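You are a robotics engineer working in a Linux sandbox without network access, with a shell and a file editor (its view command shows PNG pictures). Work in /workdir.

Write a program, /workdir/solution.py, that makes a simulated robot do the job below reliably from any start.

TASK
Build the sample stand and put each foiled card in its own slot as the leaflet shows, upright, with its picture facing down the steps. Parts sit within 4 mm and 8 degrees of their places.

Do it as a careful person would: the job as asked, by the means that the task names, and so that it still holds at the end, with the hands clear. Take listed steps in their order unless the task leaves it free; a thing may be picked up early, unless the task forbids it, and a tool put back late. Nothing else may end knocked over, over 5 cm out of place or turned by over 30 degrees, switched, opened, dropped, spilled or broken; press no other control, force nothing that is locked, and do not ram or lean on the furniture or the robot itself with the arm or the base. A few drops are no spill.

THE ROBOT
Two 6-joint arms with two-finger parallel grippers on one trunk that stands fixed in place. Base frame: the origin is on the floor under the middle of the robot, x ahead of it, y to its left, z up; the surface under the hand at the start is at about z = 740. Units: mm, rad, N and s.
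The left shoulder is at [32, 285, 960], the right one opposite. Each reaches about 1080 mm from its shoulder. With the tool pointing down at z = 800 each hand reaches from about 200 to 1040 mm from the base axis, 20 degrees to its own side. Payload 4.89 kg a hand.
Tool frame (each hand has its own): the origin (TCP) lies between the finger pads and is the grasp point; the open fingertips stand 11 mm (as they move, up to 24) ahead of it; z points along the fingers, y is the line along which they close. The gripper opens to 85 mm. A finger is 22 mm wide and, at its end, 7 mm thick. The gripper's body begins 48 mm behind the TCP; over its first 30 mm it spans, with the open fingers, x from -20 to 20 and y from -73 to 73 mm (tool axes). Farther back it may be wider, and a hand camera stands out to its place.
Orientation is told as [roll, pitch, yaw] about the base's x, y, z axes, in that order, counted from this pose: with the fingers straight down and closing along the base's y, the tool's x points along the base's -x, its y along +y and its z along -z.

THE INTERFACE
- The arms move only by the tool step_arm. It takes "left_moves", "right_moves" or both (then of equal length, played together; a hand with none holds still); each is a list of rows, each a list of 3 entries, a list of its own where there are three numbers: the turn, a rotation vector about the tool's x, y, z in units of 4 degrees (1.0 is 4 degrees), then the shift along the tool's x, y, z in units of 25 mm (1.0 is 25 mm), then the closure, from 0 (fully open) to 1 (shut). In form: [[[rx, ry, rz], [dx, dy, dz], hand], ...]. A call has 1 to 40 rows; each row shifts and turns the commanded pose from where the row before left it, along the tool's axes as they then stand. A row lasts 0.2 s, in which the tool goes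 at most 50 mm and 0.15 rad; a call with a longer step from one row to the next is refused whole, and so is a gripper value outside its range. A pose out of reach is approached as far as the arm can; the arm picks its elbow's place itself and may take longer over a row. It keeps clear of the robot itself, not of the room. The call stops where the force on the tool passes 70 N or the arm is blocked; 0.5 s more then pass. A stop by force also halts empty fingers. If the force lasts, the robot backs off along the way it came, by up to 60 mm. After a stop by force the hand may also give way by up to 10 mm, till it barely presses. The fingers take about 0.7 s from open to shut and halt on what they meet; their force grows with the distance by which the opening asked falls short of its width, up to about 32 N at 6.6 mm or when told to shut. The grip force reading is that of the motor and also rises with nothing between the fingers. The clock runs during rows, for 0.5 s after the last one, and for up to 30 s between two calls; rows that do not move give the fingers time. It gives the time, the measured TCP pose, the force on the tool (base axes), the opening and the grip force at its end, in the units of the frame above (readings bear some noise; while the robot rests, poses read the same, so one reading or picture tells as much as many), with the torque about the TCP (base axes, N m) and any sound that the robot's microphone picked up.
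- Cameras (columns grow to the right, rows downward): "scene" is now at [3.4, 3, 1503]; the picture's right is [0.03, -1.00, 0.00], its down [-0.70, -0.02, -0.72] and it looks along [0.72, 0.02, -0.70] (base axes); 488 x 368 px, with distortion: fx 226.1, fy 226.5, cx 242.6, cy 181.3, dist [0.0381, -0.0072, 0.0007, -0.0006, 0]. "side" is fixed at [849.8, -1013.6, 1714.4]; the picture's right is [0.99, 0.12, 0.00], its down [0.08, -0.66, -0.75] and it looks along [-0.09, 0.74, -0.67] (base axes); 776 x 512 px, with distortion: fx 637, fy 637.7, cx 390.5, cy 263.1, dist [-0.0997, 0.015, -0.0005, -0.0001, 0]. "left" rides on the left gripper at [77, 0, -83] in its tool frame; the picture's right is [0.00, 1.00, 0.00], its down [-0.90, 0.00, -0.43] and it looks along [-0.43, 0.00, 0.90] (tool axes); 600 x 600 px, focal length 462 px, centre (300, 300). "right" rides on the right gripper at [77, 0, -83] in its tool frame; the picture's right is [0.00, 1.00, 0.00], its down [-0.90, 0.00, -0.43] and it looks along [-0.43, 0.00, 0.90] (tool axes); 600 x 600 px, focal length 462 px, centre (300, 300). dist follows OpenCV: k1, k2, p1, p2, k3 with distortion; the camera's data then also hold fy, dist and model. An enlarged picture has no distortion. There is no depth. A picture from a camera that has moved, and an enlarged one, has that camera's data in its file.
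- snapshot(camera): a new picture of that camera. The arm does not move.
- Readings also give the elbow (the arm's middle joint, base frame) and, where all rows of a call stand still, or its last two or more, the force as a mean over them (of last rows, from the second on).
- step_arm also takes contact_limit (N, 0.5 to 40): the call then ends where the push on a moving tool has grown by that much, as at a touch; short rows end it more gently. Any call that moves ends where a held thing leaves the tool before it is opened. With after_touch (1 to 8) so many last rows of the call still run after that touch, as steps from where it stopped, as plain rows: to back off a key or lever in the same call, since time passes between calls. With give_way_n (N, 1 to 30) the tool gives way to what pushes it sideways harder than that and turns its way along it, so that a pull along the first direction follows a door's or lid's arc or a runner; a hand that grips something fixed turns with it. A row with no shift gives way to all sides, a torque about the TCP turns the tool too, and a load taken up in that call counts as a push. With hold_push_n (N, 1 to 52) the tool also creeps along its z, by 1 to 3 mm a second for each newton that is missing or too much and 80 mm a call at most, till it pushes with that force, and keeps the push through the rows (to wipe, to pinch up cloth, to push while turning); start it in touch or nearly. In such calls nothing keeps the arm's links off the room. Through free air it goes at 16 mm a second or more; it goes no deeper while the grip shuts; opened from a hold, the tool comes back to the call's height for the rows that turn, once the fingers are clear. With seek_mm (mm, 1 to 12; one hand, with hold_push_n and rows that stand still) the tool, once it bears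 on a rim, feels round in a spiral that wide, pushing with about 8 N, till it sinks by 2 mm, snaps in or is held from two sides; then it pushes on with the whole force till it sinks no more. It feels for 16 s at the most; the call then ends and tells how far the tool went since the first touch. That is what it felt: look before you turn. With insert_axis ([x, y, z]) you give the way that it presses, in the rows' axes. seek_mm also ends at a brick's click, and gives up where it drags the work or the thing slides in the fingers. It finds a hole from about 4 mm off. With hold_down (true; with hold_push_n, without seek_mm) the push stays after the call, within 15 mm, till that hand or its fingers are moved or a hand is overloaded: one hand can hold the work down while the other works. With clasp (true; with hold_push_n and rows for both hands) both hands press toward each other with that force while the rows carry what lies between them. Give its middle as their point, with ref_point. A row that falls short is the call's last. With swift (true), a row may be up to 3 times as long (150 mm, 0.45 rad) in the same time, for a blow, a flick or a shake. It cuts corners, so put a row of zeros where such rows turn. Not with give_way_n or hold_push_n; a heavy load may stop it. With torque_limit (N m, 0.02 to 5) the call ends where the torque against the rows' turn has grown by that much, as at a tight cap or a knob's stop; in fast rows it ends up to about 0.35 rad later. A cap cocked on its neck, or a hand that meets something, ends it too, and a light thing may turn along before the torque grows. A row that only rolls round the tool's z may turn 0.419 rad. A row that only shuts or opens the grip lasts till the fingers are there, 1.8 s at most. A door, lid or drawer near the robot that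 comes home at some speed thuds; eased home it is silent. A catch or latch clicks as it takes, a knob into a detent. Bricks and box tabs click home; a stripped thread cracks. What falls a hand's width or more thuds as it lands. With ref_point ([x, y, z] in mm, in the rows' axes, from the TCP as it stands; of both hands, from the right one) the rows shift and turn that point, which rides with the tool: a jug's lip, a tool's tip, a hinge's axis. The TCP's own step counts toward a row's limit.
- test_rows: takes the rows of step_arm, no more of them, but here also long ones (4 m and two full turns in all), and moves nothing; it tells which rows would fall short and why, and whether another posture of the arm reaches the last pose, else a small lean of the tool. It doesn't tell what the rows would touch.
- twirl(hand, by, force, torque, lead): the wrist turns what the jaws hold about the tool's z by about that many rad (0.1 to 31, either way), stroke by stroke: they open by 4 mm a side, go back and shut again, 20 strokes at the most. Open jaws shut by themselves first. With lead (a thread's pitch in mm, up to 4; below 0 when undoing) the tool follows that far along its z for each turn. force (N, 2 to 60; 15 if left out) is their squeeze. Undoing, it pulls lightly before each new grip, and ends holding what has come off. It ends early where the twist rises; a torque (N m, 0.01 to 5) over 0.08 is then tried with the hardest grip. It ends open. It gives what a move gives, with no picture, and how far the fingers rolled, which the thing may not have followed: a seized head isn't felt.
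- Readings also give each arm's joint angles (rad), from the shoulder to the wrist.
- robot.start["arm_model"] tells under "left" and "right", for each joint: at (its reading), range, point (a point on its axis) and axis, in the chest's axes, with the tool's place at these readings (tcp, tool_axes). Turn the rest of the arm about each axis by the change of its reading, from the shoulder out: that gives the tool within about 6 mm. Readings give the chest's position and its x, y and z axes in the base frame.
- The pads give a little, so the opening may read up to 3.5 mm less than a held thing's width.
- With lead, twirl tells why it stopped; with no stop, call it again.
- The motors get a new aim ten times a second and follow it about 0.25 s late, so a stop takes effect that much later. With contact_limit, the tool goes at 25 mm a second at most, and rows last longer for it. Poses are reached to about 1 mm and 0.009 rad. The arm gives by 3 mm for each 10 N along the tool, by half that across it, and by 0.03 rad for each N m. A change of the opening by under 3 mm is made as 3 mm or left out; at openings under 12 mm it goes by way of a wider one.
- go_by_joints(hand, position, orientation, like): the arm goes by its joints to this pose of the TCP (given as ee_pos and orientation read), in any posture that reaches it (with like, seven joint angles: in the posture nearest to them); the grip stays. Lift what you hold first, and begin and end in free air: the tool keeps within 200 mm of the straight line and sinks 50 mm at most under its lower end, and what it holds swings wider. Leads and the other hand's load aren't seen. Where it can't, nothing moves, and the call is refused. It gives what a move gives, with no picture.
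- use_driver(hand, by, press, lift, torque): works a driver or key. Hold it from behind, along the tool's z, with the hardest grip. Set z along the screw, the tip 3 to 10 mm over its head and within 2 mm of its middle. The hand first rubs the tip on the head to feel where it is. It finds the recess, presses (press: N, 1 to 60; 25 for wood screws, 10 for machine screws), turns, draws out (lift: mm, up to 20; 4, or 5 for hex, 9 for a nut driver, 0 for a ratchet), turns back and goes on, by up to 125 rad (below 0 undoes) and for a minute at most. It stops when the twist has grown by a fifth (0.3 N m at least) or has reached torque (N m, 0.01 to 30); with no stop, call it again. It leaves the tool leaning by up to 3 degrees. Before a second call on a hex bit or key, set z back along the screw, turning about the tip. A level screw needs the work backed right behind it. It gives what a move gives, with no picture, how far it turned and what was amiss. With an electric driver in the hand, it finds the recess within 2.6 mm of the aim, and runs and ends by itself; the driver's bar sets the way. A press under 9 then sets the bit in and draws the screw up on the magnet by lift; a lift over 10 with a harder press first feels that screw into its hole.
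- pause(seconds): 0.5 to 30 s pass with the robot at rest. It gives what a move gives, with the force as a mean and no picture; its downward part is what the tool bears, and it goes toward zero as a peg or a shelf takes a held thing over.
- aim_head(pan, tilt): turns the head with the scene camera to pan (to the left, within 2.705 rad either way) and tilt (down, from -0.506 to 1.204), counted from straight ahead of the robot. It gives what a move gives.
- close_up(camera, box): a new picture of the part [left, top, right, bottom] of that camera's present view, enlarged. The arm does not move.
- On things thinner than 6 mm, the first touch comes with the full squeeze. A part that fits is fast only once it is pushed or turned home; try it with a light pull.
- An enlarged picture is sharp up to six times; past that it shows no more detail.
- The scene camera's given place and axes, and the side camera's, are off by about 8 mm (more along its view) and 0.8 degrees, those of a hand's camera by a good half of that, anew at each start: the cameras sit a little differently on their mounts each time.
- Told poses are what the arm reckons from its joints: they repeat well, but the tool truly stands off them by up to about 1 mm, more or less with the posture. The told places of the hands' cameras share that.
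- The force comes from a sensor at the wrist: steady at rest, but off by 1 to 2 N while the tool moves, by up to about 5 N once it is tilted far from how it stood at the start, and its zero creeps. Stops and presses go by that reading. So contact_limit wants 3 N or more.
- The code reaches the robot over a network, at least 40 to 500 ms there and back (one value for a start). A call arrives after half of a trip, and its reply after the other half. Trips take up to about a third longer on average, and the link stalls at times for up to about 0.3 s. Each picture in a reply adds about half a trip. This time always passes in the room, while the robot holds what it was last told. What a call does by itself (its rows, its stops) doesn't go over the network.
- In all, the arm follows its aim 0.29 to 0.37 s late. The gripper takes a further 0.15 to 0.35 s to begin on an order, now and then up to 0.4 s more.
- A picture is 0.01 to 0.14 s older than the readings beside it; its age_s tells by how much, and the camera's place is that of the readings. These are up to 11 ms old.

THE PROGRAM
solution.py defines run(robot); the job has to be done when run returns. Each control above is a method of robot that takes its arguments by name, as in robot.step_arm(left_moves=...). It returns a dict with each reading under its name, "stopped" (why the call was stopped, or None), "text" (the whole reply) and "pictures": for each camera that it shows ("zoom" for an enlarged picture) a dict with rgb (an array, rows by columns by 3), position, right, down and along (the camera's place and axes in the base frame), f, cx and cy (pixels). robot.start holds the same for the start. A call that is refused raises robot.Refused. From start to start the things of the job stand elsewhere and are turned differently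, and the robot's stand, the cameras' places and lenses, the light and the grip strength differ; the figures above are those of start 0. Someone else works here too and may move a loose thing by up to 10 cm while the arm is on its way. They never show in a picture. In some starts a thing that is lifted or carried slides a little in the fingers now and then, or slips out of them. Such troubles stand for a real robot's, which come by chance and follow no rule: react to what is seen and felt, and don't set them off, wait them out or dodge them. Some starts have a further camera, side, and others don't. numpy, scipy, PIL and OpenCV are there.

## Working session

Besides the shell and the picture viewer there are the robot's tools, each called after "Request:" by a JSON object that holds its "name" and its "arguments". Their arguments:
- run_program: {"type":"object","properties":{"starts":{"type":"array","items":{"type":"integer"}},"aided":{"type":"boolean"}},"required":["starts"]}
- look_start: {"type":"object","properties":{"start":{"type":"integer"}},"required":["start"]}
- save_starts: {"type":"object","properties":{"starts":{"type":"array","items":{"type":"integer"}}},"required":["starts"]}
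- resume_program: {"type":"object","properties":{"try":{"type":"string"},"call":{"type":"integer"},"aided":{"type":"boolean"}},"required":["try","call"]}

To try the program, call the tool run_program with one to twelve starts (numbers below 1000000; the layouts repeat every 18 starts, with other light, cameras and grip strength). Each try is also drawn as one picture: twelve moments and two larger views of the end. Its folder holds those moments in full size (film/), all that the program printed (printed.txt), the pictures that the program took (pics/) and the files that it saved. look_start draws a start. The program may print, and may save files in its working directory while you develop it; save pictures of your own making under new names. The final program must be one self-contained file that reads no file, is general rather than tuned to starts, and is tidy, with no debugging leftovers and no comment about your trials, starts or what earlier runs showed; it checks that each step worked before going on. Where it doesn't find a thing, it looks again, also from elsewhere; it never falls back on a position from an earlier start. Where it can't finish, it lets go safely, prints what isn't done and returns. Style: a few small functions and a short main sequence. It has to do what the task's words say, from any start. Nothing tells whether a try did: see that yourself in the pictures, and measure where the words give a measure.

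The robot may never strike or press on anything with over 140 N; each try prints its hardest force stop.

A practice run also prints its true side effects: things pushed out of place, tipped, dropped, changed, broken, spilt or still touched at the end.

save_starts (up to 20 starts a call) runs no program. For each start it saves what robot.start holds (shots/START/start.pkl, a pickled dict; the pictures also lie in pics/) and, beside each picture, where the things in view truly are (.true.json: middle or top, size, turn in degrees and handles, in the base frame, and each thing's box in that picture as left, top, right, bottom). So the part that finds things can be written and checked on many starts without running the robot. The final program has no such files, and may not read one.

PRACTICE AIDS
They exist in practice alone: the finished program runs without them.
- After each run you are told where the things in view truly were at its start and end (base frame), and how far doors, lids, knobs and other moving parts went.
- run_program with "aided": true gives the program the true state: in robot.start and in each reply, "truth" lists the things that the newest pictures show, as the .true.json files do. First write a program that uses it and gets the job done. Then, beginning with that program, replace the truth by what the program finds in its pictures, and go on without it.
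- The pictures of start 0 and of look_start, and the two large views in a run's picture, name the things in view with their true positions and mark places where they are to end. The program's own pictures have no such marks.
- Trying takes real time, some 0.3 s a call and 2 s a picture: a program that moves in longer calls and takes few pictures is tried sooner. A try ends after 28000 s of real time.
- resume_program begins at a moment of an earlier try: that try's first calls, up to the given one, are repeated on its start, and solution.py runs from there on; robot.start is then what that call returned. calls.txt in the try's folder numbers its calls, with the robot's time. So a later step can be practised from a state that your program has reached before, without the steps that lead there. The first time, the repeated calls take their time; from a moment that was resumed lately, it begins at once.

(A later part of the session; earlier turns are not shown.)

View /workdir/final_montage.png

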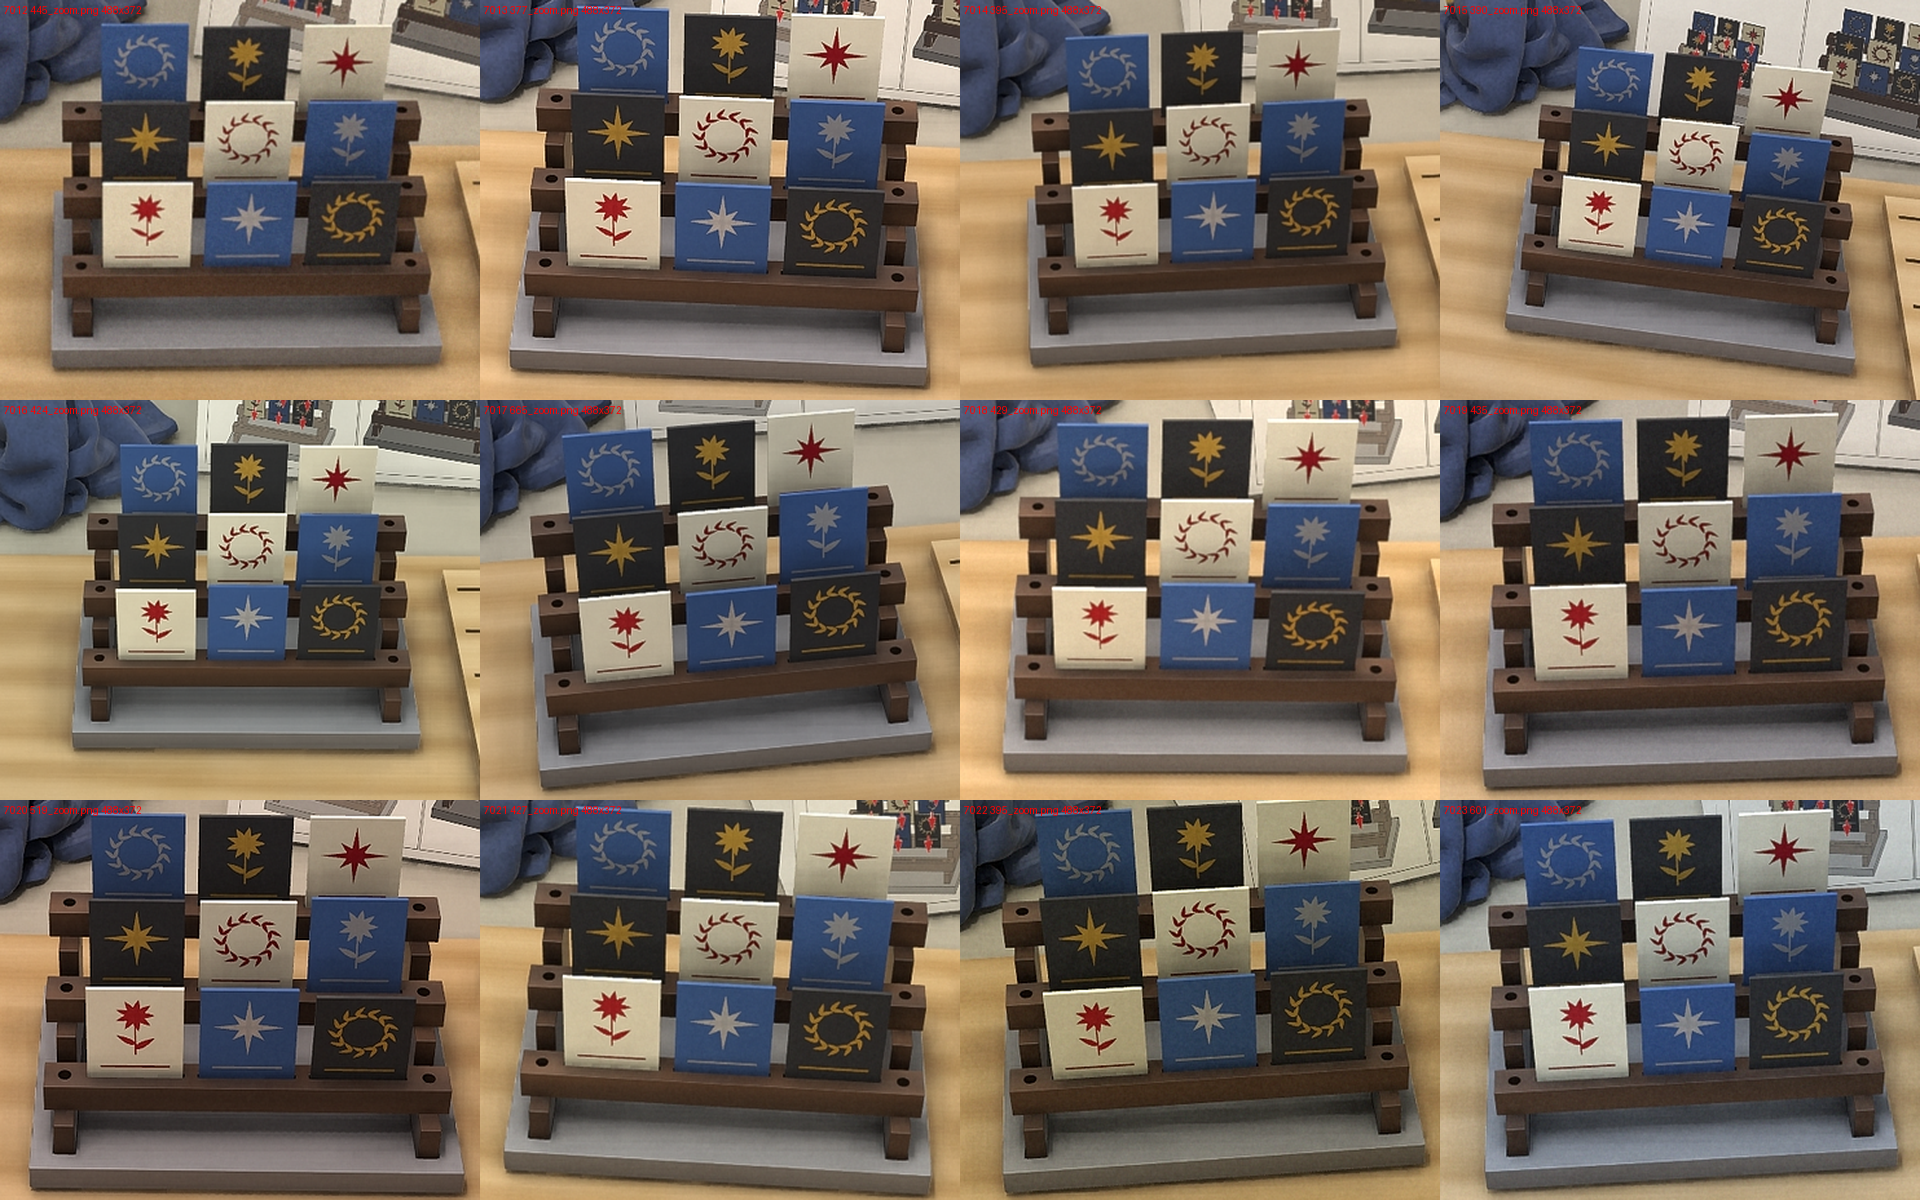

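```bash
cd /workdir && cmp solution.py runs/063_start7023/solution.py && echo "same file as tried"; grep -n "^import\|^from" solution.py; grep -niE "devhook|debug|todo:|trial|earlier run|start [0-9]|open\(|np\.load|pickle|environ|truth" solution.py; grep -n "print(" solution.py; grep -c "left the" runs/063_start70*/printed.txt
```

```text
same file as tried
6:import functools
7:import itertools
8:from collections import Counter
10:import cv2
11:import numpy as np
12:from numpy.linalg import inv, norm
13:from scipy.ndimage import gaussian_filter, gaussian_filter1d, maximum_filter1d, median_filter
14:from scipy.optimize import linear_sum_assignment
15:from scipy.spatial import cKDTree
16:from scipy.spatial.transform import Rotation
1593:            print("The stand is built and all nine cards are in their slots.")
1596:            print(f"Setback: {trouble}.")
1601:        print(f"The hands are not clear: {trouble}.")
1602:    print("Not done:", ", ".join(describe(place) for place in bench.todo()))
runs/063_start7012/printed.txt:1
runs/063_start7013/printed.txt:0
runs/063_start7014/printed.txt:0
runs/063_start7015/printed.txt:0
runs/063_start7016/printed.txt:0
runs/063_start7017/printed.txt:2
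runs/063_start7018/printed.txt:0
runs/063_start7019/printed.txt:1
runs/063_start7020/printed.txt:2
runs/063_start7021/printed.txt:0
runs/063_start7022/printed.txt:0
runs/063_start7023/printed.txt:1
```

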